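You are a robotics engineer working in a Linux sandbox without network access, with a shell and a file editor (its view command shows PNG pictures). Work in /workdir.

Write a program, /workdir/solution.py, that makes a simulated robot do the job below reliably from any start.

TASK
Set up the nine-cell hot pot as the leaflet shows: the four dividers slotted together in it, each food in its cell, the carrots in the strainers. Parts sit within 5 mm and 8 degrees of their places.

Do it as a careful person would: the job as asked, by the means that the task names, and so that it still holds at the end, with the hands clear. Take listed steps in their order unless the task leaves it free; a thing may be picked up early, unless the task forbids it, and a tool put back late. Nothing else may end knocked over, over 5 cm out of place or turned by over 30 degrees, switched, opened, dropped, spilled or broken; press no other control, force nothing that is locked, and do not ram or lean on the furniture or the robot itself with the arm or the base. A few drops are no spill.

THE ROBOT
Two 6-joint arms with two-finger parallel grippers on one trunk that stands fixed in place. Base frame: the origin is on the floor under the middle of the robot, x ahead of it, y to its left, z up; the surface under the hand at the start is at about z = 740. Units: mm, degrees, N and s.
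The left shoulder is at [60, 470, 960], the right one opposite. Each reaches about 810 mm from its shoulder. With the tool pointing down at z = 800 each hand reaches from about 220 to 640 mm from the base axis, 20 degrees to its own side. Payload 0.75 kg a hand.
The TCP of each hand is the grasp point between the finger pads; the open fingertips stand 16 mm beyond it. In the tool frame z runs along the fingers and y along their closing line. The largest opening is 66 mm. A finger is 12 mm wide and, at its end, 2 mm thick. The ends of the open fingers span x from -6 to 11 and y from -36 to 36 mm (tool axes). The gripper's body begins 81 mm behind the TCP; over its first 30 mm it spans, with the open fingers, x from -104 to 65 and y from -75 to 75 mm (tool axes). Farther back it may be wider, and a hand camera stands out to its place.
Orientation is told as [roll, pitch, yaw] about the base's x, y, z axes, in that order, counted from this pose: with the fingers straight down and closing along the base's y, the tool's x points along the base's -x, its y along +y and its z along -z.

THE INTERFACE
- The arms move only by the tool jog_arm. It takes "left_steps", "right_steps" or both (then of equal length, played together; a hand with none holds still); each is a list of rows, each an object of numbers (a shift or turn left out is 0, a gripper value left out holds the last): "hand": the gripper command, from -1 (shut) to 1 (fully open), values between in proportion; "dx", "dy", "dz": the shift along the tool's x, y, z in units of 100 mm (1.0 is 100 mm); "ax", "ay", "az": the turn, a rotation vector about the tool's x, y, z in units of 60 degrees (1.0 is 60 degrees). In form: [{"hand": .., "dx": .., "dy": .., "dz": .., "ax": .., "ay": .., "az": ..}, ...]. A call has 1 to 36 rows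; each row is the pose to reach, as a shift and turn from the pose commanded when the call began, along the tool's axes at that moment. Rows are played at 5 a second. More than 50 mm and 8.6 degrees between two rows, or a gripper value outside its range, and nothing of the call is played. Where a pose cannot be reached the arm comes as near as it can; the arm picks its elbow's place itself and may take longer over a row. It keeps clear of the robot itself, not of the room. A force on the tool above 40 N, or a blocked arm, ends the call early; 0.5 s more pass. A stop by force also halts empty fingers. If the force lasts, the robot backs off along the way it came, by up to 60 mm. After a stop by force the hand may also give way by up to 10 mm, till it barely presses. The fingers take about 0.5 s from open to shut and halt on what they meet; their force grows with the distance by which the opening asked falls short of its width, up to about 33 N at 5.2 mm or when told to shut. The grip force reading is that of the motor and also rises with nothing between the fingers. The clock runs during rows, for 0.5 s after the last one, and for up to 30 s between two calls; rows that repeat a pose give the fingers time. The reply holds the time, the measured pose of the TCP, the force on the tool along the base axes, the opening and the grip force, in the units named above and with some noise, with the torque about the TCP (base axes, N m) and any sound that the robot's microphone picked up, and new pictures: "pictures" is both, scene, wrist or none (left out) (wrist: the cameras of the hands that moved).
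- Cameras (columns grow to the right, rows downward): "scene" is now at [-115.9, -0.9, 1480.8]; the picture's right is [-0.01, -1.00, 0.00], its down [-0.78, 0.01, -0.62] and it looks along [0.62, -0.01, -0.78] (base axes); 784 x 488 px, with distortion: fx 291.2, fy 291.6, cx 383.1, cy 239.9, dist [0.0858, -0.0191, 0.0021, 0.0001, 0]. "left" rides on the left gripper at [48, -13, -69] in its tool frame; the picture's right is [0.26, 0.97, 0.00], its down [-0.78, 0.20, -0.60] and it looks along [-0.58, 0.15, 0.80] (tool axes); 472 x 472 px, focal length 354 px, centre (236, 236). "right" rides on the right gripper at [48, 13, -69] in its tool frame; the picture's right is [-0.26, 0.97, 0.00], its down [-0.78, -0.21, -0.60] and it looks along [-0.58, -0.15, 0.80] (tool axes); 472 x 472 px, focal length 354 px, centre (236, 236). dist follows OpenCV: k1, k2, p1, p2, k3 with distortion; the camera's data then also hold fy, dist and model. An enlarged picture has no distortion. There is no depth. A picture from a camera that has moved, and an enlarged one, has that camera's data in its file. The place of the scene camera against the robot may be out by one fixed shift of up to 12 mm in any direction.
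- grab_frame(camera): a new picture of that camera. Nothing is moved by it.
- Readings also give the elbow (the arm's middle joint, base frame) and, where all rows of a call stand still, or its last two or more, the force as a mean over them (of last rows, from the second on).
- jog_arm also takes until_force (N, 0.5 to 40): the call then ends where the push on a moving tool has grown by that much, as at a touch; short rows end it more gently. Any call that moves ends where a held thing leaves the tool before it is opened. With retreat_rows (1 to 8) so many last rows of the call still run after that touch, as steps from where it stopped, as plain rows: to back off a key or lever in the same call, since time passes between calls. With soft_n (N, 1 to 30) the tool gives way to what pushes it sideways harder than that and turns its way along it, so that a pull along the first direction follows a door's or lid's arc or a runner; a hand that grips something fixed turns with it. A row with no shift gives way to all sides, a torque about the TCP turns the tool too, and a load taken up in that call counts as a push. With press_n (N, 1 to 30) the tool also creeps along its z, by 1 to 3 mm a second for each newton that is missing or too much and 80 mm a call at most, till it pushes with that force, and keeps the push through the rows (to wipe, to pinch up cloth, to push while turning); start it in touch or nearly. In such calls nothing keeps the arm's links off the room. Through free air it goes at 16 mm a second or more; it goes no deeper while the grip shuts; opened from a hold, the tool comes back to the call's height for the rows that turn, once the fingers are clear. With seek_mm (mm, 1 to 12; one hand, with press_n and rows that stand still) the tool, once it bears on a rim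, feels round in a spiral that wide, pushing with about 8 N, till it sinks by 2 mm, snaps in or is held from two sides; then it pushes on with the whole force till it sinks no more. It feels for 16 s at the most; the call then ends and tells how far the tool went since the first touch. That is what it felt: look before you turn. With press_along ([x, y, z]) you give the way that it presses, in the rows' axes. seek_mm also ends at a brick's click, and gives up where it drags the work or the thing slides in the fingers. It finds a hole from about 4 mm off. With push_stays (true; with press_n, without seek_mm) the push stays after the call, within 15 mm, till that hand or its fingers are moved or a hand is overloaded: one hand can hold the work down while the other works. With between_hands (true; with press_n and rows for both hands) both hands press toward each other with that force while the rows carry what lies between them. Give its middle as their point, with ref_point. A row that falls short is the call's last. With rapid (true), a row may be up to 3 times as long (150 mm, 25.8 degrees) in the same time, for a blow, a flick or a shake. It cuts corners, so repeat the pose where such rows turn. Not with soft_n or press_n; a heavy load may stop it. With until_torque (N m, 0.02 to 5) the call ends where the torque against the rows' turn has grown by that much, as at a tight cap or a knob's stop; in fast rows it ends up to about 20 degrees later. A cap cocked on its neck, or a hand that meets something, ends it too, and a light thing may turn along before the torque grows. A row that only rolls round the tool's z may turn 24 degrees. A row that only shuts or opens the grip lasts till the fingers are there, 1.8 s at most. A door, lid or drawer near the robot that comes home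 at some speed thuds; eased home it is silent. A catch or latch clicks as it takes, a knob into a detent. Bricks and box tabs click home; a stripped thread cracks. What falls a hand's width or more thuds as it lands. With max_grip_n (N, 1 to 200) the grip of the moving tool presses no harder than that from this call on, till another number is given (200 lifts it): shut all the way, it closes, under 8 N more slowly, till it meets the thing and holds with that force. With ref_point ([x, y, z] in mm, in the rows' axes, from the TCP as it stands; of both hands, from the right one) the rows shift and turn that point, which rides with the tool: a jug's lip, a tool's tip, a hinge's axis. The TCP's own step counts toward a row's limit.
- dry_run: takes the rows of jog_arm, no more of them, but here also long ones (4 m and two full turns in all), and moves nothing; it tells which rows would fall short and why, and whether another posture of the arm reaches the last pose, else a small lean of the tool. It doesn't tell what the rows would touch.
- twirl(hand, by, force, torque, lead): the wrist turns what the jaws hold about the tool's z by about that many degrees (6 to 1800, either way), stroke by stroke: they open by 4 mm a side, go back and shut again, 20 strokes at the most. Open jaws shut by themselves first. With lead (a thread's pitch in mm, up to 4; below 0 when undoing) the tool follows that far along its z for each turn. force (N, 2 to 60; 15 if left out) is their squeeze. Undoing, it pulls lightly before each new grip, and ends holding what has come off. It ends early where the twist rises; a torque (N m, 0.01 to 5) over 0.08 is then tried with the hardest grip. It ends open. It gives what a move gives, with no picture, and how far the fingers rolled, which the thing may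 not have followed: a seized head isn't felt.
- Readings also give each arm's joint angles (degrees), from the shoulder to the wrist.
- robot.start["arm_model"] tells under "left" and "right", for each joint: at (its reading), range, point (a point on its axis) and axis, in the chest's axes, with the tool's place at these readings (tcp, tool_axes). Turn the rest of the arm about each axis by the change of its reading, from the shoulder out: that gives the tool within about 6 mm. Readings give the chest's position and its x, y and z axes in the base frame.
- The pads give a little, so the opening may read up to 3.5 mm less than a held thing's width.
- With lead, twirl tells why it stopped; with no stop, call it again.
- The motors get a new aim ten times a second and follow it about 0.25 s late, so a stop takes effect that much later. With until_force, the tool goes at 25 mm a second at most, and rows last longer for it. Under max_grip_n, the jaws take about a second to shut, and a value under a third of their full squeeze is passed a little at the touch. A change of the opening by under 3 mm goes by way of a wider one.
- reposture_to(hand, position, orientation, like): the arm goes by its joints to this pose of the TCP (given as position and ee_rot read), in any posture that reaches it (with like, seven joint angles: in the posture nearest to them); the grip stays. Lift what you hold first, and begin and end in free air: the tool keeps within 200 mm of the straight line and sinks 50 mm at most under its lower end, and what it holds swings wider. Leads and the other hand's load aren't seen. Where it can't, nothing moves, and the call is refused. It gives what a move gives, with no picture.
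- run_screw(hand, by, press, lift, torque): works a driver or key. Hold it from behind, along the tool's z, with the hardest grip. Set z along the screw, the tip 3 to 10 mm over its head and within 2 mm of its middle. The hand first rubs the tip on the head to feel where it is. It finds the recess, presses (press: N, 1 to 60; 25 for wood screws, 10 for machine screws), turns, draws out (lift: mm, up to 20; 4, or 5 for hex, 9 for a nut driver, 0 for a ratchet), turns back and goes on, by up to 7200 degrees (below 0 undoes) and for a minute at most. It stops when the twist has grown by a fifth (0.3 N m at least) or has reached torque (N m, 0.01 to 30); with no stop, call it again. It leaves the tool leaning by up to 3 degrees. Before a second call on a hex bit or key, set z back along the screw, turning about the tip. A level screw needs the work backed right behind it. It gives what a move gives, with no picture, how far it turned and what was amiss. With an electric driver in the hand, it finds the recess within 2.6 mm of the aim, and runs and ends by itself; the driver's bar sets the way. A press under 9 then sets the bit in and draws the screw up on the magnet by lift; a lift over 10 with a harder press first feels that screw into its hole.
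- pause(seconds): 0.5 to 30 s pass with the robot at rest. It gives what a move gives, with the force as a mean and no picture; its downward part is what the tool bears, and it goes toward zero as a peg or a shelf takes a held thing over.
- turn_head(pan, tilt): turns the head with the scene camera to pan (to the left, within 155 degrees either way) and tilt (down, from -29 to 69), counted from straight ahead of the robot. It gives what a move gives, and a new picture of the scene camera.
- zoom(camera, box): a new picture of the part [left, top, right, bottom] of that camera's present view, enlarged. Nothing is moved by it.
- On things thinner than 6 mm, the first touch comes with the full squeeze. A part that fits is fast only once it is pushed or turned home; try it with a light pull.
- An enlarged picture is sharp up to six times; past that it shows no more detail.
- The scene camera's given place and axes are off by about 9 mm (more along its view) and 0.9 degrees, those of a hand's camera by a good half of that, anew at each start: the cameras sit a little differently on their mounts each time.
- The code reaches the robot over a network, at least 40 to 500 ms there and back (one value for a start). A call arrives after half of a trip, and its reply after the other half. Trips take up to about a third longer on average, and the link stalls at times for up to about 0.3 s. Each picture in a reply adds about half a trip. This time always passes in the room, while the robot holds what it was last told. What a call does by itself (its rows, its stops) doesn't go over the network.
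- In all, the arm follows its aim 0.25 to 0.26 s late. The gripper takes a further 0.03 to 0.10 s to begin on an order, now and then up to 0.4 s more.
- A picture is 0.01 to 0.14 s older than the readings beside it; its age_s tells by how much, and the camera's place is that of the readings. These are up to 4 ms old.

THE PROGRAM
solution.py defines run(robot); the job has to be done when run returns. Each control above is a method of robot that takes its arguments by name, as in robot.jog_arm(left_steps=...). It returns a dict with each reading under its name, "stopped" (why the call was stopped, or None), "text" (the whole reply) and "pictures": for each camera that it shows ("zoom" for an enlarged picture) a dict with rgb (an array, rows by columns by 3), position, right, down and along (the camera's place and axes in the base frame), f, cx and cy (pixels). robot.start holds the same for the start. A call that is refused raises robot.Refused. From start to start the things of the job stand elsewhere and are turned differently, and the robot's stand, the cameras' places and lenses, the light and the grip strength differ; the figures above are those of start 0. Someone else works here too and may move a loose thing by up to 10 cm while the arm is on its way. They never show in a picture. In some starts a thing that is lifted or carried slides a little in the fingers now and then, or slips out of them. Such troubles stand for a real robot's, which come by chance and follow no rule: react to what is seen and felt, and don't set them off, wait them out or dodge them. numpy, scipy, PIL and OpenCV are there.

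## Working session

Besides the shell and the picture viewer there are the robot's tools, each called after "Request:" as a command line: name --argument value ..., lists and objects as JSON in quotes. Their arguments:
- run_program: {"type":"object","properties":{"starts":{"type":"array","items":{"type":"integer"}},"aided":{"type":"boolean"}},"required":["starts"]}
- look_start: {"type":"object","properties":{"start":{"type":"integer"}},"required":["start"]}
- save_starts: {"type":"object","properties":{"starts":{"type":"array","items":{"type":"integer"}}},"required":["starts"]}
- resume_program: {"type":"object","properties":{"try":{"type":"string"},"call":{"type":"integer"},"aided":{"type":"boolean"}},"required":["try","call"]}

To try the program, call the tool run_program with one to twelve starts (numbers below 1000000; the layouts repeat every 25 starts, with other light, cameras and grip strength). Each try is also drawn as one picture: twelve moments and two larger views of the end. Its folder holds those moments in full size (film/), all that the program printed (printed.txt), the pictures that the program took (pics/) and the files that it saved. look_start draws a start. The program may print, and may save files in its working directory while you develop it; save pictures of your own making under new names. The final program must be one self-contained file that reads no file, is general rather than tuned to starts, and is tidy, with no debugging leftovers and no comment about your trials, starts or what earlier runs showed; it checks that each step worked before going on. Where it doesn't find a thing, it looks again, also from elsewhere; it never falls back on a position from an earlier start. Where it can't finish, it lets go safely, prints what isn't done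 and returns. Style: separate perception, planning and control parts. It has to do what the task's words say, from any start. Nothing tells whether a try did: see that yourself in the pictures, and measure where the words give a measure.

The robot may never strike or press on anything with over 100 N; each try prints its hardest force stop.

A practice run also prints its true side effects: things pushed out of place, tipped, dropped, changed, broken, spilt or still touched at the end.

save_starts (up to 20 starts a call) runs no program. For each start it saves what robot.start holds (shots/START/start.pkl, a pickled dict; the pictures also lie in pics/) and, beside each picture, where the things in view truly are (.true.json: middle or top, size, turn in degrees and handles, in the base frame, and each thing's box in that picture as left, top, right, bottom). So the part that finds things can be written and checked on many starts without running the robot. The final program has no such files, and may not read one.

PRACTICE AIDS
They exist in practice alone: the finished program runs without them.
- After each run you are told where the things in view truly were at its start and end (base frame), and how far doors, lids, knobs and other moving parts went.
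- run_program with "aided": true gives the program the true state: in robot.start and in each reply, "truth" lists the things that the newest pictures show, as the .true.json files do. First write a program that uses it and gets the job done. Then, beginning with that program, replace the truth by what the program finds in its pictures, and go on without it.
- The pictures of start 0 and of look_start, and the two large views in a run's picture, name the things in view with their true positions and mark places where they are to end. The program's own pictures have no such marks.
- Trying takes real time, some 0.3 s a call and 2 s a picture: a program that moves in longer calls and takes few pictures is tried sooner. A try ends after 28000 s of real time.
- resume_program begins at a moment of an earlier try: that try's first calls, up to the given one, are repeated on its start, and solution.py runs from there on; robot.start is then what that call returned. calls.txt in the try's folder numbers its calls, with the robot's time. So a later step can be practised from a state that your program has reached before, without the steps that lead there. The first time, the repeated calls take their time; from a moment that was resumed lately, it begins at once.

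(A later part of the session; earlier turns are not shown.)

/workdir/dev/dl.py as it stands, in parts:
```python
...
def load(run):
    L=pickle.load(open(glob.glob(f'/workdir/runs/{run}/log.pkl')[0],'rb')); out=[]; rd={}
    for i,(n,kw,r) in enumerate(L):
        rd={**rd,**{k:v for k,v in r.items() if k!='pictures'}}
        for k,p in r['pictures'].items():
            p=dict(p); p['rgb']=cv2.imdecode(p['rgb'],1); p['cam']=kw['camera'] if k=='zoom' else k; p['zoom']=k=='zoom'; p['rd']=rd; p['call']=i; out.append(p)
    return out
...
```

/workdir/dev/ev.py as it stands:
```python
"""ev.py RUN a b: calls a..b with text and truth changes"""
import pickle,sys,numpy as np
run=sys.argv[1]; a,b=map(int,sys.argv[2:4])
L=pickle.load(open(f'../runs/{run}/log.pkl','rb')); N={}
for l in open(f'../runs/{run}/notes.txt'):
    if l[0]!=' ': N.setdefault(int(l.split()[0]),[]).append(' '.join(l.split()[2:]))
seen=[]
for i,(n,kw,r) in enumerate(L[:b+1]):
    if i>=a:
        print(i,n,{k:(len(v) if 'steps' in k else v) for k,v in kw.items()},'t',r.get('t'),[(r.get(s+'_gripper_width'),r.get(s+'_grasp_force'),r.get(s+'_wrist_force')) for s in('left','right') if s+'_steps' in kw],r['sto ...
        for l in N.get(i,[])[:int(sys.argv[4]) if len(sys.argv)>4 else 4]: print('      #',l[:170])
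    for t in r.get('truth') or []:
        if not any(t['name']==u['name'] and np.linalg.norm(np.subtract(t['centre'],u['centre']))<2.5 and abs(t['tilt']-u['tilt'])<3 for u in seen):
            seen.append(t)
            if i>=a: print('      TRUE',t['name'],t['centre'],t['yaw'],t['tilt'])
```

Request:
run_program --starts '[12,13,14,15,16,17,18,19,20,21,22,23]' --aided true

```text
start 12: the program ran to its end; ended at 382 s after 174 calls; force stops 0; side effects: none; picture: runs/030_start12/film.png
truly, at the start (base frame, mm): square pot middle [536.0, 17.0, 772.0], turned -88.0 degrees; slotted divider middle [575.0, 333.0, 777.0], turned 3.0 degrees; slotted divider middle [579.0, 263.0, 777.0], turned 3.0 degrees; slotted divider middle [577.0, 298.0, 777.0], turned 3.0 degrees; slotted divider middle [581.0, 228.0, 777.0], turned 3.0 degrees; strainer middle [713.0, -210.0, 790.0], turned -101.0 degrees; strainer middle [732.0, -298.0, 790.0], turned -95.0 degrees; corn round middle [437.0, -196.0, 756.0], turned -94.0 degrees; corn round middle [518.0, -332.0, 756.0], turned -84.0 degrees; tofu cube middle [507.0, -191.0, 761.0], turned -88.0 degrees; tofu cube middle [583.0, -257.0, 761.0], turned -80.0 degrees; shiitake mushroom middle [442.0, -267.0, 756.0], turned -92.0 degrees; shiitake mushroom middle [589.0, -327.0, 756.0], turned -78.0 degrees; carrot round middle [447.0, -338.0, 756.0], turned -90.0 degrees; carrot round middle [578.0, -186.0, 756.0], turned -82.0 degrees; soup base block middle [513.0, -262.0, 757.0], turned -86.0 degrees
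truly, at the end (base frame, mm): square pot middle [347.0, -9.0, 772.0], turned -90.0 degrees; slotted divider middle [535.0, 252.0, 805.0], turned -12.0 degrees; slotted divider middle [579.0, 261.0, 777.0], turned 3.0 degrees; slotted divider middle [577.0, 297.0, 777.0], turned 3.0 degrees; slotted divider middle [581.0, 227.0, 777.0], turned 3.0 degrees; strainer middle [713.0, -210.0, 790.0], turned -101.0 degrees; strainer middle [659.0, -349.0, 771.0], turned -150.0 degrees; corn round middle [437.0, -196.0, 756.0], turned -94.0 degrees; corn round middle [518.0, -332.0, 756.0], turned -84.0 degrees; tofu cube middle [508.0, -191.0, 761.0], turned -88.0 degrees; tofu cube middle [529.0, -112.0, 757.0], turned 89.0 degrees; shiitake mushroom middle [430.0, -149.0, 758.0], turned -37.0 degrees; shiitake mushroom middle [567.0, -303.0, 756.0], turned -89.0 degrees; carrot round middle [383.0, -200.0, 752.0], turned -88.0 degrees; carrot round middle [578.0, -186.0, 756.0], turned -82.0 degrees; soup base block middle [513.0, -262.0, 757.0], turned -86.0 degrees

start 13: the program ran to its end; ended at 476 s after 219 calls; force stops 0; side effects: none; picture: runs/030_start13/film.png
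truly, at the start (base frame, mm): square pot middle [542.0, 22.0, 772.0], turned -89.0 degrees; slotted divider middle [493.0, 347.0, 777.0], turned 20.0 degrees; slotted divider middle [517.0, 281.0, 777.0], turned 20.0 degrees; slotted divider middle [505.0, 314.0, 777.0], turned 20.0 degrees; slotted divider middle [529.0, 248.0, 777.0], turned 20.0 degrees; strainer middle [729.0, -175.0, 790.0], turned -87.0 degrees; strainer middle [687.0, -320.0, 790.0], turned -73.0 degrees; corn round middle [416.0, -191.0, 756.0], turned -96.0 degrees; corn round middle [492.0, -331.0, 756.0], turned -86.0 degrees; tofu cube middle [487.0, -189.0, 761.0], turned -90.0 degrees; tofu cube middle [560.0, -257.0, 761.0], turned -82.0 degrees; shiitake mushroom middle [418.0, -262.0, 756.0], turned -94.0 degrees; shiitake mushroom middle [563.0, -328.0, 756.0], turned -80.0 degrees; carrot round middle [421.0, -333.0, 756.0], turned -92.0 degrees; carrot round middle [558.0, -186.0, 756.0], turned -84.0 degrees; soup base block middle [489.0, -260.0, 757.0], turned -88.0 degrees
truly, at the end (base frame, mm): square pot middle [330.0, -17.0, 772.0], turned -91.0 degrees; slotted divider middle [367.0, -17.0, 771.0], turned -91.0 degrees; slotted divider middle [304.0, 441.0, 741.0], turned -31.0 degrees; slotted divider middle [443.0, 148.0, 741.0], turned 7.0 degrees; slotted divider middle [529.0, 248.0, 777.0], turned 20.0 degrees; strainer middle [729.0, -175.0, 790.0], turned -87.0 degrees; strainer middle [540.0, -349.0, 772.0], turned -180.0 degrees; corn round middle [413.0, -101.0, 756.0], turned -98.0 degrees; corn round middle [463.0, -259.0, 766.0], turned -97.0 degrees; tofu cube middle [500.0, -184.0, 761.0], turned -88.0 degrees; tofu cube middle [485.0, -185.0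, 795.0], turned -82.0 degrees; shiitake mushroom middle [426.0, -256.0, 756.0], turned -95.0 degrees; shiitake mushroom middle [589.0, -320.0, 756.0], turned -81.0 degrees; carrot round middle [438.0, -331.0, 756.0], turned -90.0 degrees; carrot round middle [570.0, -179.0, 756.0], turned -82.0 degrees; soup base block middle [510.0, -255.0, 757.0], turned -87.0 degrees

start 14: the program ran to its end; ended at 436 s after 190 calls; force stops 0; side effects: none; picture: runs/030_start14/film.png
truly, at the start (base frame, mm): square pot middle [540.0, 19.0, 772.0], turned -89.0 degrees; slotted divider middle [530.0, 328.0, 777.0], turned 12.0 degrees; slotted divider middle [544.0, 259.0, 777.0], turned 12.0 degrees; slotted divider middle [537.0, 293.0, 777.0], turned 12.0 degrees; slotted divider middle [551.0, 225.0, 777.0], turned 12.0 degrees; strainer middle [713.0, -191.0, 790.0], turned -101.0 degrees; strainer middle [711.0, -298.0, 790.0], turned -76.0 degrees; corn round middle [448.0, -182.0, 756.0], turned -98.0 degrees; corn round middle [518.0, -324.0, 756.0], turned -88.0 degrees; tofu cube middle [519.0, -182.0, 761.0], turned -92.0 degrees; tofu cube middle [590.0, -254.0, 761.0], turned -84.0 degrees; shiitake mushroom middle [448.0, -253.0, 756.0], turned -96.0 degrees; shiitake mushroom middle [589.0, -325.0, 756.0], turned -82.0 degrees; carrot round middle [447.0, -324.0, 756.0], turned -94.0 degrees; carrot round middle [590.0, -183.0, 756.0], turned -86.0 degrees; soup base block middle [519.0, -253.0, 757.0], turned -90.0 degrees
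truly, at the end (base frame, mm): square pot middle [335.0, -13.0, 772.0], turned -90.0 degrees; slotted divider middle [372.0, -13.0, 771.0], turned -90.0 degrees; slotted divider middle [414.0, 167.0, 741.0], turned -24.0 degrees; slotted divider middle [537.0, 293.0, 777.0], turned 12.0 degrees; slotted divider middle [551.0, 225.0, 777.0], turned 12.0 degrees; strainer middle [713.0, -191.0, 790.0], turned -101.0 degrees; strainer middle [506.0, -243.0, 794.0], turned -85.0 degrees; corn round middle [426.0, -79.0, 766.0], turned -93.0 degrees; corn round middle [394.0, -220.0, 758.0], turned -89.0 degrees; tofu cube middle [520.0, -173.0, 761.0], turned -98.0 degrees; tofu cube middle [590.0, -254.0, 761.0], turned -84.0 degrees; shiitake mushroom middle [396.0, -166.0, 757.0], turned -97.0 degrees; shiitake mushroom middle [589.0, -325.0, 756.0], turned -82.0 degrees; carrot round middle [447.0, -324.0, 756.0], turned -94.0 degrees; carrot round middle [499.0, -118.0, 752.0], turned -98.0 degrees; soup base block middle [519.0, -275.0, 757.0], turned -82.0 degrees

start 15: the program ran to its end; ended at 491 s after 241 calls; force stops 0; side effects: none; picture: runs/030_start15/film.png
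truly, at the start (base frame, mm): square pot middle [520.0, 23.0, 772.0], turned -91.0 degrees; slotted divider middle [576.0, 338.0, 777.0], turned -30.0 degrees; slotted divider middle [541.0, 277.0, 777.0], turned -30.0 degrees; slotted divider middle [558.0, 308.0, 777.0], turned -30.0 degrees; slotted divider middle [524.0, 247.0, 777.0], turned -30.0 degrees; strainer middle [752.0, -208.0, 790.0], turned -65.0 degrees; strainer middle [701.0, -325.0, 790.0], turned -71.0 degrees; corn round middle [434.0, -203.0, 756.0], turned -98.0 degrees; corn round middle [505.0, -345.0, 756.0], turned -88.0 degrees; tofu cube middle [505.0, -203.0, 761.0], turned -92.0 degrees; tofu cube middle [576.0, -274.0, 761.0], turned -84.0 degrees; shiitake mushroom middle [434.0, -274.0, 756.0], turned -96.0 degrees; shiitake mushroom middle [576.0, -345.0, 756.0], turned -82.0 degrees; carrot round middle [434.0, -345.0, 756.0], turned -94.0 degrees; carrot round middle [576.0, -203.0, 756.0], turned -86.0 degrees; soup base block middle [505.0, -274.0, 757.0], turned -90.0 degrees
truly, at the end (base frame, mm): square pot middle [322.0, -3.0, 772.0], turned -90.0 degrees; slotted divider middle [284.0, -1.0, 771.0], turned -91.0 degrees; slotted divider middle [360.0, -2.0, 771.0], turned -91.0 degrees; slotted divider middle [431.0, 144.0, 741.0], turned -10.0 degrees; slotted divider middle [321.0, -40.0, 771.0], turned 0.0 degrees; strainer middle [752.0, -208.0, 790.0], turned -65.0 degrees; strainer middle [530.0, -204.0, 775.0], turned -12.0 degrees; corn round middle [410.0, -70.0, 766.0], turned -42.0 degrees; corn round middle [505.0, -345.0, 756.0], turned -88.0 degrees; tofu cube middle [505.0, -204.0, 761.0], turned -93.0 degrees; tofu cube middle [576.0, -274.0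, 761.0], turned -84.0 degrees; shiitake mushroom middle [409.0, -156.0, 755.0], turned 91.0 degrees; shiitake mushroom middle [551.0, -314.0, 756.0], turned -83.0 degrees; carrot round middle [434.0, -345.0, 756.0], turned -94.0 degrees; carrot round middle [578.0, -204.0, 756.0], turned -86.0 degrees; soup base block middle [472.0, -263.0, 764.0], turned -124.0 degrees

start 16: the program ran to its end; ended at 432 s after 197 calls; force stops 0; side effects: none; picture: runs/030_start16/film.png
truly, at the start (base frame, mm): square pot middle [584.0, 19.0, 772.0], turned -93.0 degrees; slotted divider middle [513.0, 340.0, 777.0], turned 12.0 degrees; slotted divider middle [527.0, 271.0, 777.0], turned 12.0 degrees; slotted divider middle [520.0, 306.0, 777.0], turned 12.0 degrees; slotted divider middle [534.0, 237.0, 777.0], turned 12.0 degrees; strainer middle [713.0, -194.0, 790.0], turned -104.0 degrees; strainer middle [685.0, -350.0, 790.0], turned -89.0 degrees; corn round middle [461.0, -183.0, 756.0], turned -100.0 degrees; corn round middle [528.0, -327.0, 756.0], turned -90.0 degrees; tofu cube middle [532.0, -185.0, 761.0], turned -94.0 degrees; tofu cube middle [601.0, -258.0, 761.0], turned -86.0 degrees; shiitake mushroom middle [459.0, -254.0, 756.0], turned -98.0 degrees; shiitake mushroom middle [599.0, -329.0, 756.0], turned -84.0 degrees; carrot round middle [457.0, -325.0, 756.0], turned -96.0 degrees; carrot round middle [603.0, -188.0, 756.0], turned -88.0 degrees; soup base block middle [530.0, -256.0, 757.0], turned -92.0 degrees
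truly, at the end (base frame, mm): square pot middle [331.0, -5.0, 772.0], turned -90.0 degrees; slotted divider middle [289.0, 487.0, 767.0], turned -30.0 degrees; slotted divider middle [368.0, -6.0, 771.0], turned -90.0 degrees; slotted divider middle [465.0, 168.0, 741.0], turned 8.0 degrees; slotted divider middle [534.0, 237.0, 777.0], turned 12.0 degrees; strainer middle [713.0, -194.0, 790.0], turned -104.0 degrees; strainer middle [716.0, -297.0, 790.0], turned -82.0 degrees; corn round middle [461.0, -183.0, 756.0], turned -100.0 degrees; corn round middle [528.0, -327.0, 756.0], turned -90.0 degrees; tofu cube middle [532.0, -185.0, 761.0], turned -94.0 degrees; tofu cube middle [580.0, -197.0, 761.0], turned -90.0 degrees; shiitake mushroom middle [416.0, -194.0, 759.0], turned -84.0 degrees; shiitake mushroom middle [569.0, -299.0, 756.0], turned -72.0 degrees; carrot round middle [457.0, -325.0, 756.0], turned -96.0 degrees; carrot round middle [495.0, -76.0, 752.0], turned -91.0 degrees; soup base block middle [530.0, -256.0, 757.0], turned -92.0 degrees

start 17: the program ran to its end; ended at 452 s after 183 calls; force stops 0; side effects: none; picture: runs/030_start17/film.png
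truly, at the start (base frame, mm): square pot middle [564.0, 22.0, 772.0], turned -89.0 degrees; slotted divider middle [548.0, 319.0, 777.0], turned -8.0 degrees; slotted divider middle [538.0, 250.0, 777.0], turned -8.0 degrees; slotted divider middle [543.0, 284.0, 777.0], turned -8.0 degrees; slotted divider middle [533.0, 215.0, 777.0], turned -8.0 degrees; strainer middle [699.0, -207.0, 790.0], turned -89.0 degrees; strainer middle [711.0, -339.0, 790.0], turned -105.0 degrees; corn round middle [455.0, -187.0, 756.0], turned -104.0 degrees; corn round middle [510.0, -335.0, 756.0], turned -94.0 degrees; tofu cube middle [525.0, -194.0, 761.0], turned -98.0 degrees; tofu cube middle [588.0, -273.0, 761.0], turned -90.0 degrees; shiitake mushroom middle [447.0, -257.0, 756.0], turned -102.0 degrees; shiitake mushroom middle [580.0, -343.0, 756.0], turned -88.0 degrees; carrot round middle [439.0, -328.0, 756.0], turned -100.0 degrees; carrot round middle [596.0, -202.0, 756.0], turned -92.0 degrees; soup base block middle [517.0, -265.0, 757.0], turned -96.0 degrees
truly, at the end (base frame, mm): square pot middle [330.0, -2.0, 772.0], turned -89.0 degrees; slotted divider middle [368.0, -1.0, 771.0], turned -89.0 degrees; slotted divider middle [511.0, 235.0, 783.0], turned -8.0 degrees; slotted divider middle [543.0, 284.0, 777.0], turned -8.0 degrees; slotted divider middle [533.0, 213.0, 777.0], turned -8.0 degrees; strainer middle [699.0, -207.0, 790.0], turned -89.0 degrees; strainer middle [670.0, -311.0, 790.0], turned -98.0 degrees; corn round middle [421.0, -45.0, 766.0], turned -93.0 degrees; corn round middle [397.0, -186.0, 752.0], turned -79.0 degrees; tofu cube middle [525.0, -194.0, 761.0], turned -98.0 degrees; tofu cube middle [459.0, -181.0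, 761.0], turned -84.0 degrees; shiitake mushroom middle [403.0, -142.0, 752.0], turned -144.0 degrees; shiitake mushroom middle [580.0, -343.0, 756.0], turned -88.0 degrees; carrot round middle [439.0, -328.0, 756.0], turned -100.0 degrees; carrot round middle [596.0, -202.0, 756.0], turned -92.0 degrees; soup base block middle [517.0, -265.0, 757.0], turned -96.0 degrees

start 18: the program ran to its end; ended at 495 s after 214 calls; force stops 0; side effects: none; picture: runs/030_start18/film.png
truly, at the start (base frame, mm): square pot middle [539.0, 15.0, 772.0], turned -89.0 degrees; slotted divider middle [476.0, 348.0, 777.0], turned 2.0 degrees; slotted divider middle [478.0, 278.0, 777.0], turned 2.0 degrees; slotted divider middle [477.0, 313.0, 777.0], turned 2.0 degrees; slotted divider middle [479.0, 243.0, 777.0], turned 2.0 degrees; strainer middle [748.0, -214.0, 790.0], turned -75.0 degrees; strainer middle [687.0, -330.0, 790.0], turned -84.0 degrees; corn round middle [459.0, -191.0, 756.0], turned -100.0 degrees; corn round middle [526.0, -335.0, 756.0], turned -90.0 degrees; tofu cube middle [530.0, -193.0, 761.0], turned -94.0 degrees; tofu cube middle [599.0, -267.0, 761.0], turned -86.0 degrees; shiitake mushroom middle [457.0, -262.0, 756.0], turned -98.0 degrees; shiitake mushroom middle [597.0, -337.0, 756.0], turned -84.0 degrees; carrot round middle [455.0, -333.0, 756.0], turned -96.0 degrees; carrot round middle [601.0, -196.0, 756.0], turned -88.0 degrees; soup base block middle [528.0, -264.0, 757.0], turned -92.0 degrees
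truly, at the end (base frame, mm): square pot middle [341.0, -7.0, 772.0], turned -90.0 degrees; slotted divider middle [378.0, -7.0, 771.0], turned -90.0 degrees; slotted divider middle [302.0, -7.0, 771.0], turned -90.0 degrees; slotted divider middle [385.0, 53.0, 802.0], turned 1.0 degrees; slotted divider middle [479.0, 243.0, 777.0], turned 2.0 degrees; strainer middle [748.0, -214.0, 790.0], turned -75.0 degrees; strainer middle [659.0, -305.0, 795.0], turned -81.0 degrees; corn round middle [406.0, -72.0, 766.0], turned -114.0 degrees; corn round middle [449.0, -300.0, 756.0], turned -79.0 degrees; tofu cube middle [530.0, -193.0, 761.0], turned -94.0 degrees; tofu cube middle [578.0, -240.0, 761.0], turned 170.0 degrees; shiitake mushroom middle [324.0, -74.0, 756.0], turned -113.0 degrees; shiitake mushroom middle [597.0, -338.0, 756.0], turned -84.0 degrees; carrot round middle [456.0, -341.0, 756.0], turned -91.0 degrees; carrot round middle [603.0, -195.0, 756.0], turned -88.0 degrees; soup base block middle [528.0, -264.0, 757.0], turned -92.0 degrees

start 19: the program ran to its end; ended at 456 s after 201 calls; force stops 0; side effects: none; picture: runs/030_start19/film.png
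truly, at the start (base frame, mm): square pot middle [546.0, 20.0, 772.0], turned -89.0 degrees; slotted divider middle [573.0, 363.0, 777.0], turned -7.0 degrees; slotted divider middle [564.0, 293.0, 777.0], turned -7.0 degrees; slotted divider middle [568.0, 328.0, 777.0], turned -7.0 degrees; slotted divider middle [560.0, 258.0, 777.0], turned -7.0 degrees; strainer middle [734.0, -205.0, 790.0], turned -106.0 degrees; strainer middle [719.0, -334.0, 790.0], turned -126.0 degrees; corn round middle [451.0, -186.0, 756.0], turned -102.0 degrees; corn round middle [513.0, -332.0, 756.0], turned -92.0 degrees; tofu cube middle [522.0, -191.0, 761.0], turned -96.0 degrees; tofu cube middle [588.0, -266.0, 761.0], turned -88.0 degrees; shiitake mushroom middle [447.0, -257.0, 756.0], turned -100.0 degrees; shiitake mushroom middle [584.0, -337.0, 756.0], turned -86.0 degrees; carrot round middle [442.0, -328.0, 756.0], turned -98.0 degrees; carrot round middle [593.0, -195.0, 756.0], turned -90.0 degrees; soup base block middle [517.0, -262.0, 757.0], turned -94.0 degrees
truly, at the end (base frame, mm): square pot middle [332.0, 16.0, 772.0], turned -90.0 degrees; slotted divider middle [369.0, 17.0, 771.0], turned -90.0 degrees; slotted divider middle [294.0, 17.0, 771.0], turned -89.0 degrees; slotted divider middle [539.0, 266.0, 776.0], turned -7.0 degrees; slotted divider middle [559.0, 256.0, 777.0], turned -7.0 degrees; strainer middle [734.0, -205.0, 790.0], turned -106.0 degrees; strainer middle [437.0, -325.0, 779.0], turned 143.0 degrees; corn round middle [451.0, -186.0, 756.0], turned -102.0 degrees; corn round middle [513.0, -333.0, 756.0], turned -91.0 degrees; tofu cube middle [522.0, -191.0, 761.0], turned -95.0 degrees; tofu cube middle [496.0, -121.0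, 757.0], turned -88.0 degrees; shiitake mushroom middle [441.0, -254.0, 756.0], turned -99.0 degrees; shiitake mushroom middle [483.0, -216.0, 756.0], turned -81.0 degrees; carrot round middle [359.0, -158.0, 752.0], turned -102.0 degrees; carrot round middle [543.0, -139.0, 757.0], turned -88.0 degrees; soup base block middle [517.0, -262.0, 757.0], turned -94.0 degrees

start 20: the program ran to its end; ended at 402 s after 197 calls; force stops 0; side effects: none; picture: runs/030_start20/film.png
truly, at the start (base frame, mm): square pot middle [525.0, 21.0, 772.0], turned -92.0 degrees; slotted divider middle [577.0, 329.0, 777.0], turned -16.0 degrees; slotted divider middle [557.0, 262.0, 777.0], turned -16.0 degrees; slotted divider middle [567.0, 295.0, 777.0], turned -16.0 degrees; slotted divider middle [548.0, 228.0, 777.0], turned -16.0 degrees; strainer middle [717.0, -215.0, 790.0], turned -76.0 degrees; strainer middle [692.0, -319.0, 790.0], turned -95.0 degrees; corn round middle [415.0, -194.0, 756.0], turned -94.0 degrees; corn round middle [496.0, -330.0, 756.0], turned -84.0 degrees; tofu cube middle [486.0, -189.0, 761.0], turned -88.0 degrees; tofu cube middle [562.0, -254.0, 761.0], turned -80.0 degrees; shiitake mushroom middle [420.0, -264.0, 756.0], turned -92.0 degrees; shiitake mushroom middle [567.0, -325.0, 756.0], turned -78.0 degrees; carrot round middle [425.0, -335.0, 756.0], turned -90.0 degrees; carrot round middle [556.0, -183.0, 756.0], turned -82.0 degrees; soup base block middle [491.0, -259.0, 757.0], turned -86.0 degrees
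truly, at the end (base frame, mm): square pot middle [341.0, -8.0, 772.0], turned -90.0 degrees; slotted divider middle [378.0, -8.0, 771.0], turned -90.0 degrees; slotted divider middle [552.0, 263.0, 777.0], turned -16.0 degrees; slotted divider middle [567.0, 295.0, 777.0], turned -16.0 degrees; slotted divider middle [548.0, 228.0, 777.0], turned -16.0 degrees; strainer middle [717.0, -215.0, 790.0], turned -76.0 degrees; strainer middle [596.0, -287.0, 782.0], turned -138.0 degrees; corn round middle [415.0, -192.0, 756.0], turned -95.0 degrees; corn round middle [411.0, -232.0, 768.0], turned -99.0 degrees; tofu cube middle [486.0, -189.0, 761.0], turned -88.0 degrees; tofu cube middle [562.0, -254.0, 761.0], turned -80.0 degrees; shiitake mushroom middle [406.0, -347.0, 758.0], turned -156.0 degrees; shiitake mushroom middle [567.0, -325.0, 756.0], turned -78.0 degrees; carrot round middle [348.0, -182.0, 760.0], turned -90.0 degrees; carrot round middle [556.0, -183.0, 756.0], turned -82.0 degrees; soup base block middle [432.0, -141.0, 760.0], turned -177.0 degrees

start 21: the program ran to its end; ended at 413 s after 191 calls; force stops 0; side effects: none; picture: runs/030_start21/film.png
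truly, at the start (base frame, mm): square pot middle [573.0, 34.0, 772.0], turned -90.0 degrees; slotted divider middle [517.0, 356.0, 777.0], turned -12.0 degrees; slotted divider middle [502.0, 288.0, 777.0], turned -12.0 degrees; slotted divider middle [510.0, 322.0, 777.0], turned -12.0 degrees; slotted divider middle [495.0, 253.0, 777.0], turned -12.0 degrees; strainer middle [685.0, -204.0, 790.0], turned -102.0 degrees; strainer middle [708.0, -324.0, 790.0], turned -101.0 degrees; corn round middle [450.0, -184.0, 756.0], turned -104.0 degrees; corn round middle [505.0, -333.0, 756.0], turned -94.0 degrees; tofu cube middle [520.0, -192.0, 761.0], turned -98.0 degrees; tofu cube middle [584.0, -270.0, 761.0], turned -90.0 degrees; shiitake mushroom middle [442.0, -255.0, 756.0], turned -102.0 degrees; shiitake mushroom middle [576.0, -341.0, 756.0], turned -88.0 degrees; carrot round middle [435.0, -326.0, 756.0], turned -100.0 degrees; carrot round middle [591.0, -199.0, 756.0], turned -92.0 degrees; soup base block middle [513.0, -262.0, 757.0], turned -96.0 degrees
truly, at the end (base frame, mm): square pot middle [329.0, -1.0, 772.0], turned -90.0 degrees; slotted divider middle [366.0, -1.0, 771.0], turned -90.0 degrees; slotted divider middle [415.0, 172.0, 741.0], turned -32.0 degrees; slotted divider middle [510.0, 322.0, 777.0], turned -12.0 degrees; slotted divider middle [495.0, 253.0, 777.0], turned -12.0 degrees; strainer middle [685.0, -204.0, 790.0], turned -102.0 degrees; strainer middle [592.0, -314.0, 772.0], turned 22.0 degrees; corn round middle [450.0, -184.0, 756.0], turned -104.0 degrees; corn round middle [505.0, -333.0, 756.0], turned -94.0 degrees; tofu cube middle [520.0, -192.0, 761.0], turned -98.0 degrees; tofu cube middle [387.0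, -143.0, 757.0], turned -2.0 degrees; shiitake mushroom middle [310.0, -48.0, 756.0], turned -171.0 degrees; shiitake mushroom middle [576.0, -341.0, 756.0], turned -88.0 degrees; carrot round middle [435.0, -326.0, 756.0], turned -100.0 degrees; carrot round middle [594.0, -199.0, 756.0], turned -95.0 degrees; soup base block middle [450.0, -170.0, 782.0], turned -103.0 degrees

start 22: the program ran to its end; ended at 383 s after 159 calls; force stops 0; side effects: none; picture: runs/030_start22/film.png
truly, at the start (base frame, mm): square pot middle [546.0, 25.0, 772.0], turned -90.0 degrees; slotted divider middle [492.0, 341.0, 777.0], turned 11.0 degrees; slotted divider middle [505.0, 273.0, 777.0], turned 11.0 degrees; slotted divider middle [499.0, 307.0, 777.0], turned 11.0 degrees; slotted divider middle [512.0, 238.0, 777.0], turned 11.0 degrees; strainer middle [621.0, -200.0, 790.0], turned -80.0 degrees; strainer middle [668.0, -336.0, 790.0], turned -112.0 degrees; corn round middle [388.0, -187.0, 756.0], turned -100.0 degrees; corn round middle [455.0, -332.0, 756.0], turned -90.0 degrees; tofu cube middle [459.0, -190.0, 761.0], turned -94.0 degrees; tofu cube middle [528.0, -263.0, 761.0], turned -86.0 degrees; shiitake mushroom middle [386.0, -258.0, 756.0], turned -98.0 degrees; shiitake mushroom middle [526.0, -334.0, 756.0], turned -84.0 degrees; carrot round middle [384.0, -329.0, 756.0], turned -96.0 degrees; carrot round middle [530.0, -192.0, 756.0], turned -88.0 degrees; soup base block middle [457.0, -261.0, 757.0], turned -92.0 degrees
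truly, at the end (base frame, mm): square pot middle [318.0, -4.0, 772.0], turned -90.0 degrees; slotted divider middle [355.0, -4.0, 771.0], turned -90.0 degrees; slotted divider middle [279.0, -4.0, 771.0], turned -90.0 degrees; slotted divider middle [318.0, -42.0, 771.0], turned 0.0 degrees; slotted divider middle [336.0, 28.0, 801.0], turned 2.0 degrees; strainer middle [621.0, -200.0, 790.0], turned -80.0 degrees; strainer middle [668.0, -336.0, 790.0], turned -112.0 degrees; corn round middle [388.0, -187.0, 756.0], turned -100.0 degrees; corn round middle [455.0, -332.0, 756.0], turned -90.0 degrees; tofu cube middle [459.0, -190.0, 761.0], turned -94.0 degrees; tofu cube middle [528.0, -263.0, 761.0], turned -86.0 degrees; shiitake mushroom middle [387.0, -257.0, 756.0], turned -98.0 degrees; shiitake mushroom middle [526.0, -334.0, 756.0], turned -84.0 degrees; carrot round middle [384.0, -329.0, 756.0], turned -96.0 degrees; carrot round middle [530.0, -192.0, 756.0], turned -88.0 degrees; soup base block middle [457.0, -261.0, 757.0], turned -92.0 degrees
Traceback (most recent call last):
  File "solution.py", line 2319, in run
    try: _run(robot)
         ~~~~^^^^^^^
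  File "solution.py", line 2297, in run
    for j in rng.permutation(9)[:3]: drop(SEATS[6+j],rng.integers(15,24))
                                     ~~~~^^^^^^^^^^^^^^^^^^^^^^^^^^^^^^^^
  File "solution.py", line 2286, in drop
    job.survey(); wide=job.sight.wide_view(); truth=DEV.get('truth'); note("AFTER",[p.kind for p in w.lost()])
    ~~~~~~~~~~^^
  File "solution.py", line 2090, in survey
    self.hands.withdraw()
    ~~~~~~~~~~~~~~~~~~~^^
  File "solution.py", line 2055, in withdraw
    self.park(arm)
    ~~~~~~~~~^^^^^
  File "solution.py", line 1851, in park
    self.travel(arm, arm.rest)
    ~~~~~~~~~~~^^^^^^^^^^^^^^^
  File "solution.py", line 1844, in travel
    arm.go(route(self.world, arm, goal, opening or 0), 20 if arm.held else 28, opening)
    ~~~~~~^^^^^^^^^^^^^^^^^^^^^^^^^^^^^^^^^^^^^^^^^^^^^^^^^^^^^^^^^^^^^^^^^^^^^^^^^^^^^
  File "solution.py", line 1786, in go
    self.link.play({self: self.commands(poses)}, opening)
    ~~~~~~~~~~~~~~^^^^^^^^^^^^^^^^^^^^^^^^^^^^^^^^^^^^^^^
  File "solution.py", line 1630, in play
    raise Trouble(f"the move was stopped: {stopped}")
<run_path>.Trouble: the move was stopped: dev slip 11

start 23: the program ran to its end; ended at 403 s after 180 calls; force stops 0; side effects: none; picture: runs/030_start23/film.png
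truly, at the start (base frame, mm): square pot middle [572.0, 27.0, 772.0], turned -84.0 degrees; slotted divider middle [521.0, 359.0, 777.0], turned -8.0 degrees; slotted divider middle [512.0, 290.0, 777.0], turned -8.0 degrees; slotted divider middle [516.0, 325.0, 777.0], turned -8.0 degrees; slotted divider middle [507.0, 255.0, 777.0], turned -8.0 degrees; strainer middle [674.0, -196.0, 790.0], turned -95.0 degrees; strainer middle [703.0, -288.0, 790.0], turned -106.0 degrees; corn round middle [428.0, -203.0, 756.0], turned -93.0 degrees; corn round middle [512.0, -338.0, 756.0], turned -83.0 degrees; tofu cube middle [498.0, -196.0, 761.0], turned -87.0 degrees; tofu cube middle [576.0, -260.0, 761.0], turned -79.0 degrees; shiitake mushroom middle [434.0, -274.0, 756.0], turned -91.0 degrees; shiitake mushroom middle [582.0, -331.0, 756.0], turned -77.0 degrees; carrot round middle [441.0, -345.0, 756.0], turned -89.0 degrees; carrot round middle [569.0, -190.0, 756.0], turned -81.0 degrees; soup base block middle [505.0, -267.0, 757.0], turned -85.0 degrees
truly, at the end (base frame, mm): square pot middle [338.0, -14.0, 772.0], turned -90.0 degrees; slotted divider middle [441.0, 201.0, 741.0], turned -3.0 degrees; slotted divider middle [512.0, 290.0, 777.0], turned -8.0 degrees; slotted divider middle [516.0, 325.0, 777.0], turned -8.0 degrees; slotted divider middle [507.0, 255.0, 777.0], turned -8.0 degrees; strainer middle [604.0, -231.0, 768.0], turned -70.0 degrees; strainer middle [703.0, -288.0, 790.0], turned -106.0 degrees; corn round middle [428.0, -196.0, 756.0], turned -91.0 degrees; corn round middle [424.0, -243.0, 756.0], turned -84.0 degrees; tofu cube middle [498.0, -196.0, 761.0], turned -87.0 degrees; tofu cube middle [523.0, -235.0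, 761.0], turned -62.0 degrees; shiitake mushroom middle [421.0, -156.0, 755.0], turned -107.0 degrees; shiitake mushroom middle [582.0, -331.0, 756.0], turned -77.0 degrees; carrot round middle [441.0, -345.0, 756.0], turned -89.0 degrees; carrot round middle [569.0, -190.0, 756.0], turned -81.0 degrees; soup base block middle [484.0, -241.0, 764.0], turned -62.0 degrees
```

```bash
cd /workdir/dev; for s in 13 16; do grep -nE " (DROP|AFTER|TROUBLE|move the|grip )" ../runs/030_start$s/notes.txt | cut -c1-150 | head -14; done
```

```text
118:44 27/157 grip pot 2.90 29.90
119:44 27/157 grip pot 2.90 29.90
177:68 31/199 move the lower divider at cell (+0.5, +0) left 0.29 [488.3 362.3 777.1 0.1 0.0 20.9] [2.8 -0.0 25.0 0.0 0.0 -0.0] [369.5 -4.1 771.0 0.0 
183:73 31/206 grip lower divider 1.40 29.40
185:74 31/208 grip lower divider 1.40 29.60
188:76 32/213 grip lower divider 1.40 30.20
199:84 33/225 move the lower divider at cell (-0.5, +0) left 0.24 [514.2 297.4 777.3 0.6 0.1 20.9] [2.8 -0.0 25.0 0.0 0.0 -0.0] [293.5 -4.2 771.0 0.0 
204:88 33/234 grip lower divider 1.40 29.50
206:89 33/236 grip lower divider 1.40 29.70
209:91 34/241 grip lower divider 1.40 29.70
216:95 34/248 TROUBLE the lower divider does not go down
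255:101 36/261 no move the lower divider at cell (-0.5, +0)
256:101 37/262 move the upper divider at cell (+0, -0.5) left 1.10 [500.9 329.5 777.0 -0.0 0.1 20.9] [2.2 0.0 25.2 0.0 -5.0 0.0] [331.8 -42.6 771.0 -0
263:107 37/272 grip upper divider 1.50 29.90
117:42 27/156 grip pot 2.60 28.70
118:42 27/156 grip pot 2.80 28.80
176:67 31/198 move the lower divider at cell (+0.5, +0) left 0.29 [515.8 340.5 777.1 -0.1 0.1 11.5] [2.8 -0.0 25.0 0.0 0.0 -0.0] [371.1 -4.3 771.0 0.0
182:72 32/205 grip lower divider 1.50 28.90
184:73 32/207 grip lower divider 1.50 29.10
187:75 32/212 grip lower divider 1.50 28.60
194:79 33/221 TROUBLE the lower divider does not go down
233:85 35/235 move the lower divider at cell (+0.5, +0) left 0.36 [529.8 271.9 777.1 0.1 0.0 11.5] [2.8 -0.0 25.0 0.0 0.0 -0.0] [371.5 -4.8 771.0 0.0 
239:90 35/245 grip lower divider 1.60 29.20
241:91 35/246 grip lower divider 1.60 29.10
244:93 35/251 grip lower divider 1.60 28.90
256:102 36/263 no move the lower divider at cell (-0.5, +0)
257:102 37/264 move the upper divider at cell (+0, -0.5) left 1.06 [522.7 306.2 777.0 -0.0 0.1 11.5] [2.2 0.0 25.2 0.0 -5.0 0.0] [333.3 -42.6 771.0 0.
262:106 37/270 grip upper divider 1.80 29.20
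```

```bash
cd /workdir/dev && python ev.py 030_start13 89 98 5; echo; python ev.py 030_start16 73 82 5
```

```text
89 jog_arm {'left_steps': 10} t 215.2 [(1.4, 29.7, [1.5, -0.1, -3.8])]  
      # go left [515.2 297.2 842.4 0.6 0.3 21.2] off [0.2 -1.2 -0.3] 0.31
      # grip lower divider 1.40 29.70
      TRUE slotted divider [517.0, 280.0, 817.0] 20.0 0
90 jog_arm {'left_steps': 25} t 220.9 [(1.4, 29.7, [-2.8, 8.5, -2.5])]  
      # go left [293.5 -7.0 870.0 0.0 0.0 -89.9] off [1.2 -0.4 -0.2] 0.13
      TRUE slotted divider [293.0, -17.0, 845.0] -91.0 0
91 zoom {'camera': 'scene', 'box': [293, 229, 477, 344]} t None []  
      # vessel pot Fit(q0.64 s84 n0.0 w0.59) [0.0 -0.0 0.0 0.0 -0.0 -0.0]
      # grip lower divider 1.40 29.70
92 grab_frame {'camera': 'right'} t None []  
      # bearings right Fit(q0.64 s166 n0.5 w0.59) [-0.2 0.3 -0.2 -0.0 0.1 0.0]
      # held lower divider Fit(q0.64 s43 n0.4 w0.55) [-0.6 0.1 -0.1 -0.1 -0.2 -0.2]
      # put lower divider drop 0.00
93 jog_arm {'left_steps': 7} t 224.5 [(1.4, 30.0, [0.2, -0.8, -0.1])]  
      # go left [293.4 -6.4 859.9 -0.1 0.2 -90.1] off [0.2 -0.9 0.8] 0.34
      TRUE slotted divider [292.0, -17.0, 836.0] -91.0 0
94 jog_arm {'left_steps': 9} t 227.0 [(1.4, 30.2, [0.4, 0.5, 2.4])]  
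      # go left [293.4 -6.4 839.1 -0.1 0.2 -90.1] off [0.8 0.5 2.5] 0.26
      TRUE slotted divider [292.0, -16.0, 817.0] -91.0 5
95 jog_arm {'left_steps': 9} t 229.5 [(1.4, 30.2, [-2.2, 6.4, 17.8])]  
      # go left [293.4 -6.4 817.5 -0.1 0.2 -90.1] off [1.7 1.6 13.5] 0.24
      # TROUBLE the lower divider does not go down
      TRUE slotted divider [293.0, -16.0, 806.0] -91.0 10
96 jog_arm {'left_steps': 32} t 236.7 [(1.4, 29.8, [-0.7, -0.4, -4.2])]  
      # go left [300.0 480.0 1000.0 0.0 0.0 -30.0] off [0.3 0.7 -0.0] 0.25
      TRUE slotted divider [308.0, 469.0, 975.0] -31.0 10
97 jog_arm {'right_steps': 16} t 240.7 [(65.9, 0.1, [0.9, 0.4, -2.7])]  
      # go right [300.0 -480.0 1000.0 0.0 0.0 30.0] off [1.4 -0.0 0.8] 0.30
98 zoom {'camera': 'scene', 'box': [293, 229, 477, 344]} t None []  
      # vessel pot Fit(q0.72 s133 n0.2 w0.68) [0.2 -0.4 0.0 -0.0 0.0 0.0]

73 jog_arm {'left_steps': 9} t 179.3 [(1.5, 29.1, [0.6, -0.1, -5.1])]  
      # go left [518.4 341.8 839.9 0.1 0.2 11.6] off [-0.3 -0.4 -1.8] 0.08
      # grip lower divider 1.50 29.10
      TRUE slotted divider [512.0, 340.0, 815.0] 11.0 0
74 jog_arm {'left_steps': 25} t 185.0 [(1.5, 28.6, [-4.6, 6.7, -2.0])]  
      # go left [371.1 -7.1 870.0 0.0 -0.0 -90.2] off [-0.1 0.1 -2.0] 0.41
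      TRUE slotted divider [368.0, -4.0, 846.0] -90.0 1
75 zoom {'camera': 'scene', 'box': [293, 229, 476, 342]} t None []  
      # vessel pot Fit(q0.65 s112 n0.0 w0.60) [-0.1 -0.0 0.0 0.0 0.0 -0.0]
      # grip lower divider 1.50 28.60
76 grab_frame {'camera': 'right'} t None []  
      # bearings right Fit(q0.72 s144 n0.7 w0.62) [-0.4 0.0 -0.5 -0.1 0.1 0.1]
      # held lower divider Fit(q0.57 s43 n1.1 w0.51) [0.6 0.7 -2.5 0.3 -0.4 0.1]
      # put lower divider drop 0.00
77 jog_arm {'left_steps': 7} t 188.4 [(1.5, 28.7, [1.2, -1.6, -0.9])]  
      # go left [370.5 -7.6 857.5 0.3 0.4 -90.1] off [0.8 1.0 -3.2] 0.54
      TRUE slotted divider [369.0, -3.0, 833.0] -90.0 1
78 jog_arm {'left_steps': 11} t 191.3 [(1.5, 28.8, [0.0, -0.7, 5.8])]  
      # go left [370.5 -7.6 823.9 0.3 0.4 -90.1] off [-0.2 -2.0 3.7] 0.33
      TRUE slotted divider [368.0, -5.0, 806.0] -90.0 10
79 jog_arm {'left_steps': 11} t 194.2 [(1.5, 28.8, [-1.2, 0.9, 19.9])]  
      # go left [370.5 -7.6 793.5 0.3 0.4 -90.1] off [1.5 -4.5 19.2] 1.35
      # TROUBLE the lower divider does not go down
      TRUE slotted divider [369.0, -5.0, 798.0] -90.0 15
80 jog_arm {'left_steps': 33} t 201.5 [(1.5, 29.0, [-0.5, -0.4, -4.3])]  
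      # go left [300.0 480.0 1000.0 0.0 0.0 -30.0] off [0.3 -0.1 1.5] 0.39
      TRUE slotted divider [291.0, 483.0, 986.0] -30.0 15
81 jog_arm {'right_steps': 16} t 205.5 [(65.9, 0.1, [0.0, 0.1, -1.5])]  
      # go right [300.0 -480.0 1000.0 0.0 0.0 30.0] off [0.2 -0.1 0.4] 0.37
82 zoom {'camera': 'scene', 'box': [293, 229, 476, 342]} t None []  
      # vessel pot Fit(q0.72 s137 n0.2 w0.68) [0.3 -0.5 0.0 0.0 0.0 -0.0]
```

```bash
cd /workdir/dev && cat > dput.py <<'EOF'
"""divider offsets in the pot's frame while going down"""
import pickle,sys,glob,numpy as np
rows=[]
for d in sorted(glob.glob('../runs/'+sys.argv[1])):
    L=pickle.load(open(d+'/log.pkl','rb')); N=[l.split() for l in open(d+'/notes.txt') if l[0]!=' ']
    for w in N:
        if w[2]=='put' and w[4]=='divider':
            c=int(w[0]); out=[]
            for i in range(c,c+8):
                n,kw,r=L[i]; T=r.get('truth') or []
                if n=='jog_arm' and any('hand' in s for k in kw if 'steps' in k for s in kw[k]): break
                pot=[t for t in T if 'pot' in t['name']]; D=[t for t in T if 'divider' in t['name']]
                if not pot: continue
                pot=pot[0]; t=min(D,key=lambda t:np.linalg.norm(np.subtract(t['centre'],r.get('left_position') or last)+(0,0,25))) if (r.get('left_position') or i>c) else max(D,key=lambda t:t['centre'][2]); last=r.get('left_position')
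                a=np.radians(pot['yaw']+90); R=np.array([[np.cos(a),np.sin(a)],[-np.sin(a),np.cos(a)]]); e=R@(np.array(t['centre'][:2])-pot['centre'][:2])
                if abs(e).max()>60: break
                al,ac=(e[1],abs(e[0])-38) if w[3]=='lower' else (e[0],abs(e[1])-38)
                out.append((t['centre'][2],al,ac,(t['yaw']-pot['yaw']+45)%90-45,min(t['tilt'],180-t['tilt'])))
            pre=[o for o in out if o[0]>828][-1]; rows.append((w[3]=='lower',)+pre+(max(o[4] for o in out),))
            if rows[-1][-1]>2 or abs(pre[1])>2.5: print(d[8:],c,w[3],' | '.join('%.0f %.1f %.1f %d %d'%o for o in out))
rows=np.array(rows)
for k in (1,0): r=rows[rows[:,0]==k]; print(len(r),r.mean(0).round(2),r.std(0).round(2))
EOF
python dput.py '0[23][069]_*'
```

```text
Traceback (most recent call last):
  File "/workdir/dev/dput.py", line 5, in <module>
    L=pickle.load(open(d+'/log.pkl','rb')); N=[l.split() for l in open(d+'/notes.txt') if l[0]!=' ']
                  ~~~~^^^^^^^^^^^^^^^^^^^
FileNotFoundError: [Errno 2] No such file or directory: '../runs/020_start11/log.pkl'
```

```bash
cd /workdir/dev && sed -i "s#for d in sorted(glob.glob('../runs/'+sys.argv\[1\])):#for d in sorted(sum((glob.glob('../runs/'+a+'*') for a in sys.argv[1:]),[])):#" dput.py && python dput.py 026 028 029 030
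```

```text
026_start26 118 upper 848 0.0 -2.0 0 0 | 834 -3.0 1.0 0 0 | 802 -2.0 1.0 0 0 | 771 -1.0 0.0 0 0
026_start41 74 lower 846 1.0 0.0 0 1 | 832 1.0 -1.0 0 0 | 799 0.0 -1.0 0 3 | 773 0.0 0.0 0 1Traceback (most recent call last):
  File "/workdir/dev/dput.py", line 19, in <module>
    pre=[o for o in out if o[0]>828][-1]; rows.append((w[3]=='lower',)+pre+(max(o[4] for o in out),))
        ~~~~~~~~~~~~~~~~~~~~~~~~~~~~^^^^
IndexError: list index out of range
```

```bash
cd /workdir/dev && sed -i "s#            pre=\[o for o in out if o\[0\]>828\]\[-1\];#            if not out or out[0][0]<828: continue\n            pre=[o for o in out if o[0]>828][-1];#" dput.py && python dput.py 026 028 029 030; grep -h "go left" ../runs/029_start4[789]/notes.txt | grep -E " 8[1256][0-9]\.[0-9] .* -(89|90|91)\." | head -20 | cut -c1-110
```

```text
026_start26 118 upper 848 0.0 -2.0 0 0 | 834 -3.0 1.0 0 0 | 802 -2.0 1.0 0 0 | 771 -1.0 0.0 0 0
026_start41 74 lower 846 1.0 0.0 0 1 | 832 1.0 -1.0 0 0 | 799 0.0 -1.0 0 3 | 773 0.0 0.0 0 1
030_start13 92 lower 845 -1.6 -1.0 0 0 | 836 -1.7 -0.0 0 0 | 817 -0.7 -0.0 0 5 | 806 0.4 -1.0 0 10
030_start16 76 lower 846 1.0 -1.0 0 1 | 833 2.0 0.0 0 1 | 806 0.0 -1.0 0 10 | 798 0.0 0.0 0 15
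77 [ 1.000e+00  8.341e+02  5.600e-01 -4.500e-01 -6.000e-02  5.000e-02
  6.100e-01] [0.   1.25 0.78 0.81 0.34 0.22 2.05]
50 [ 0.000e+00  8.343e+02 -7.700e-01 -3.800e-01 -8.000e-02  4.000e-02
  1.400e-01] [0.   1.93 0.78 0.82 0.34 0.2  0.35]
76 35/316 go left [369.2 -7.1 858.6 0.2 0.2 -90.1] off [0.7 -0.1 -0.1] 0.21
77 35/322 go left [369.2 -7.1 826.6 0.2 0.2 -90.1] off [0.3 -0.1 0.6] 0.22
91 37/373 go left [293.5 -8.2 860.5 0.0 -0.1 -89.9] off [0.0 0.3 0.4] 0.22
93 37/383 go left [293.5 -8.2 818.0 0.0 -0.1 -89.9] off [-0.0 0.1 0.7] 0.36
74 29/284 go left [368.0 -6.2 859.6 0.1 -0.0 -90.2] off [-0.4 1.6 -8.3] 0.75
75 29/288 go left [368.2 -7.0 860.6 0.1 -0.0 -90.2] off [-0.2 1.2 -1.7] 0.23
76 29/292 go left [368.0 -6.2 827.2 0.1 -0.0 -90.2] off [-0.1 0.1 -0.1] 0.08
90 32/348 go left [292.4 -5.7 859.5 0.1 0.2 -90.2] off [0.2 0.5 -0.6] 0.25
91 32/353 go left [292.4 -5.7 827.2 0.1 0.2 -90.2] off [-0.4 -0.2 -0.3] 0.26
71 34/322 go left [370.1 -7.8 858.3 -0.1 -4.2 -90.1] off [0.0 0.6 -1.0] 0.56
72 34/326 go left [370.1 -7.8 825.8 -0.1 -4.2 -90.1] off [0.3 -0.7 -0.2] 0.25
86 37/385 go left [295.2 -9.5 857.5 -0.1 -4.8 -90.3] off [-1.1 2.5 -4.5] 1.04
87 37/389 go left [295.7 -10.5 858.5 -0.1 -4.8 -90.3] off [-0.9 0.9 -2.5] 0.44
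88 37/394 go left [295.2 -9.5 824.8 -0.1 -4.8 -90.3] off [-0.7 0.5 -1.3] 0.17
```

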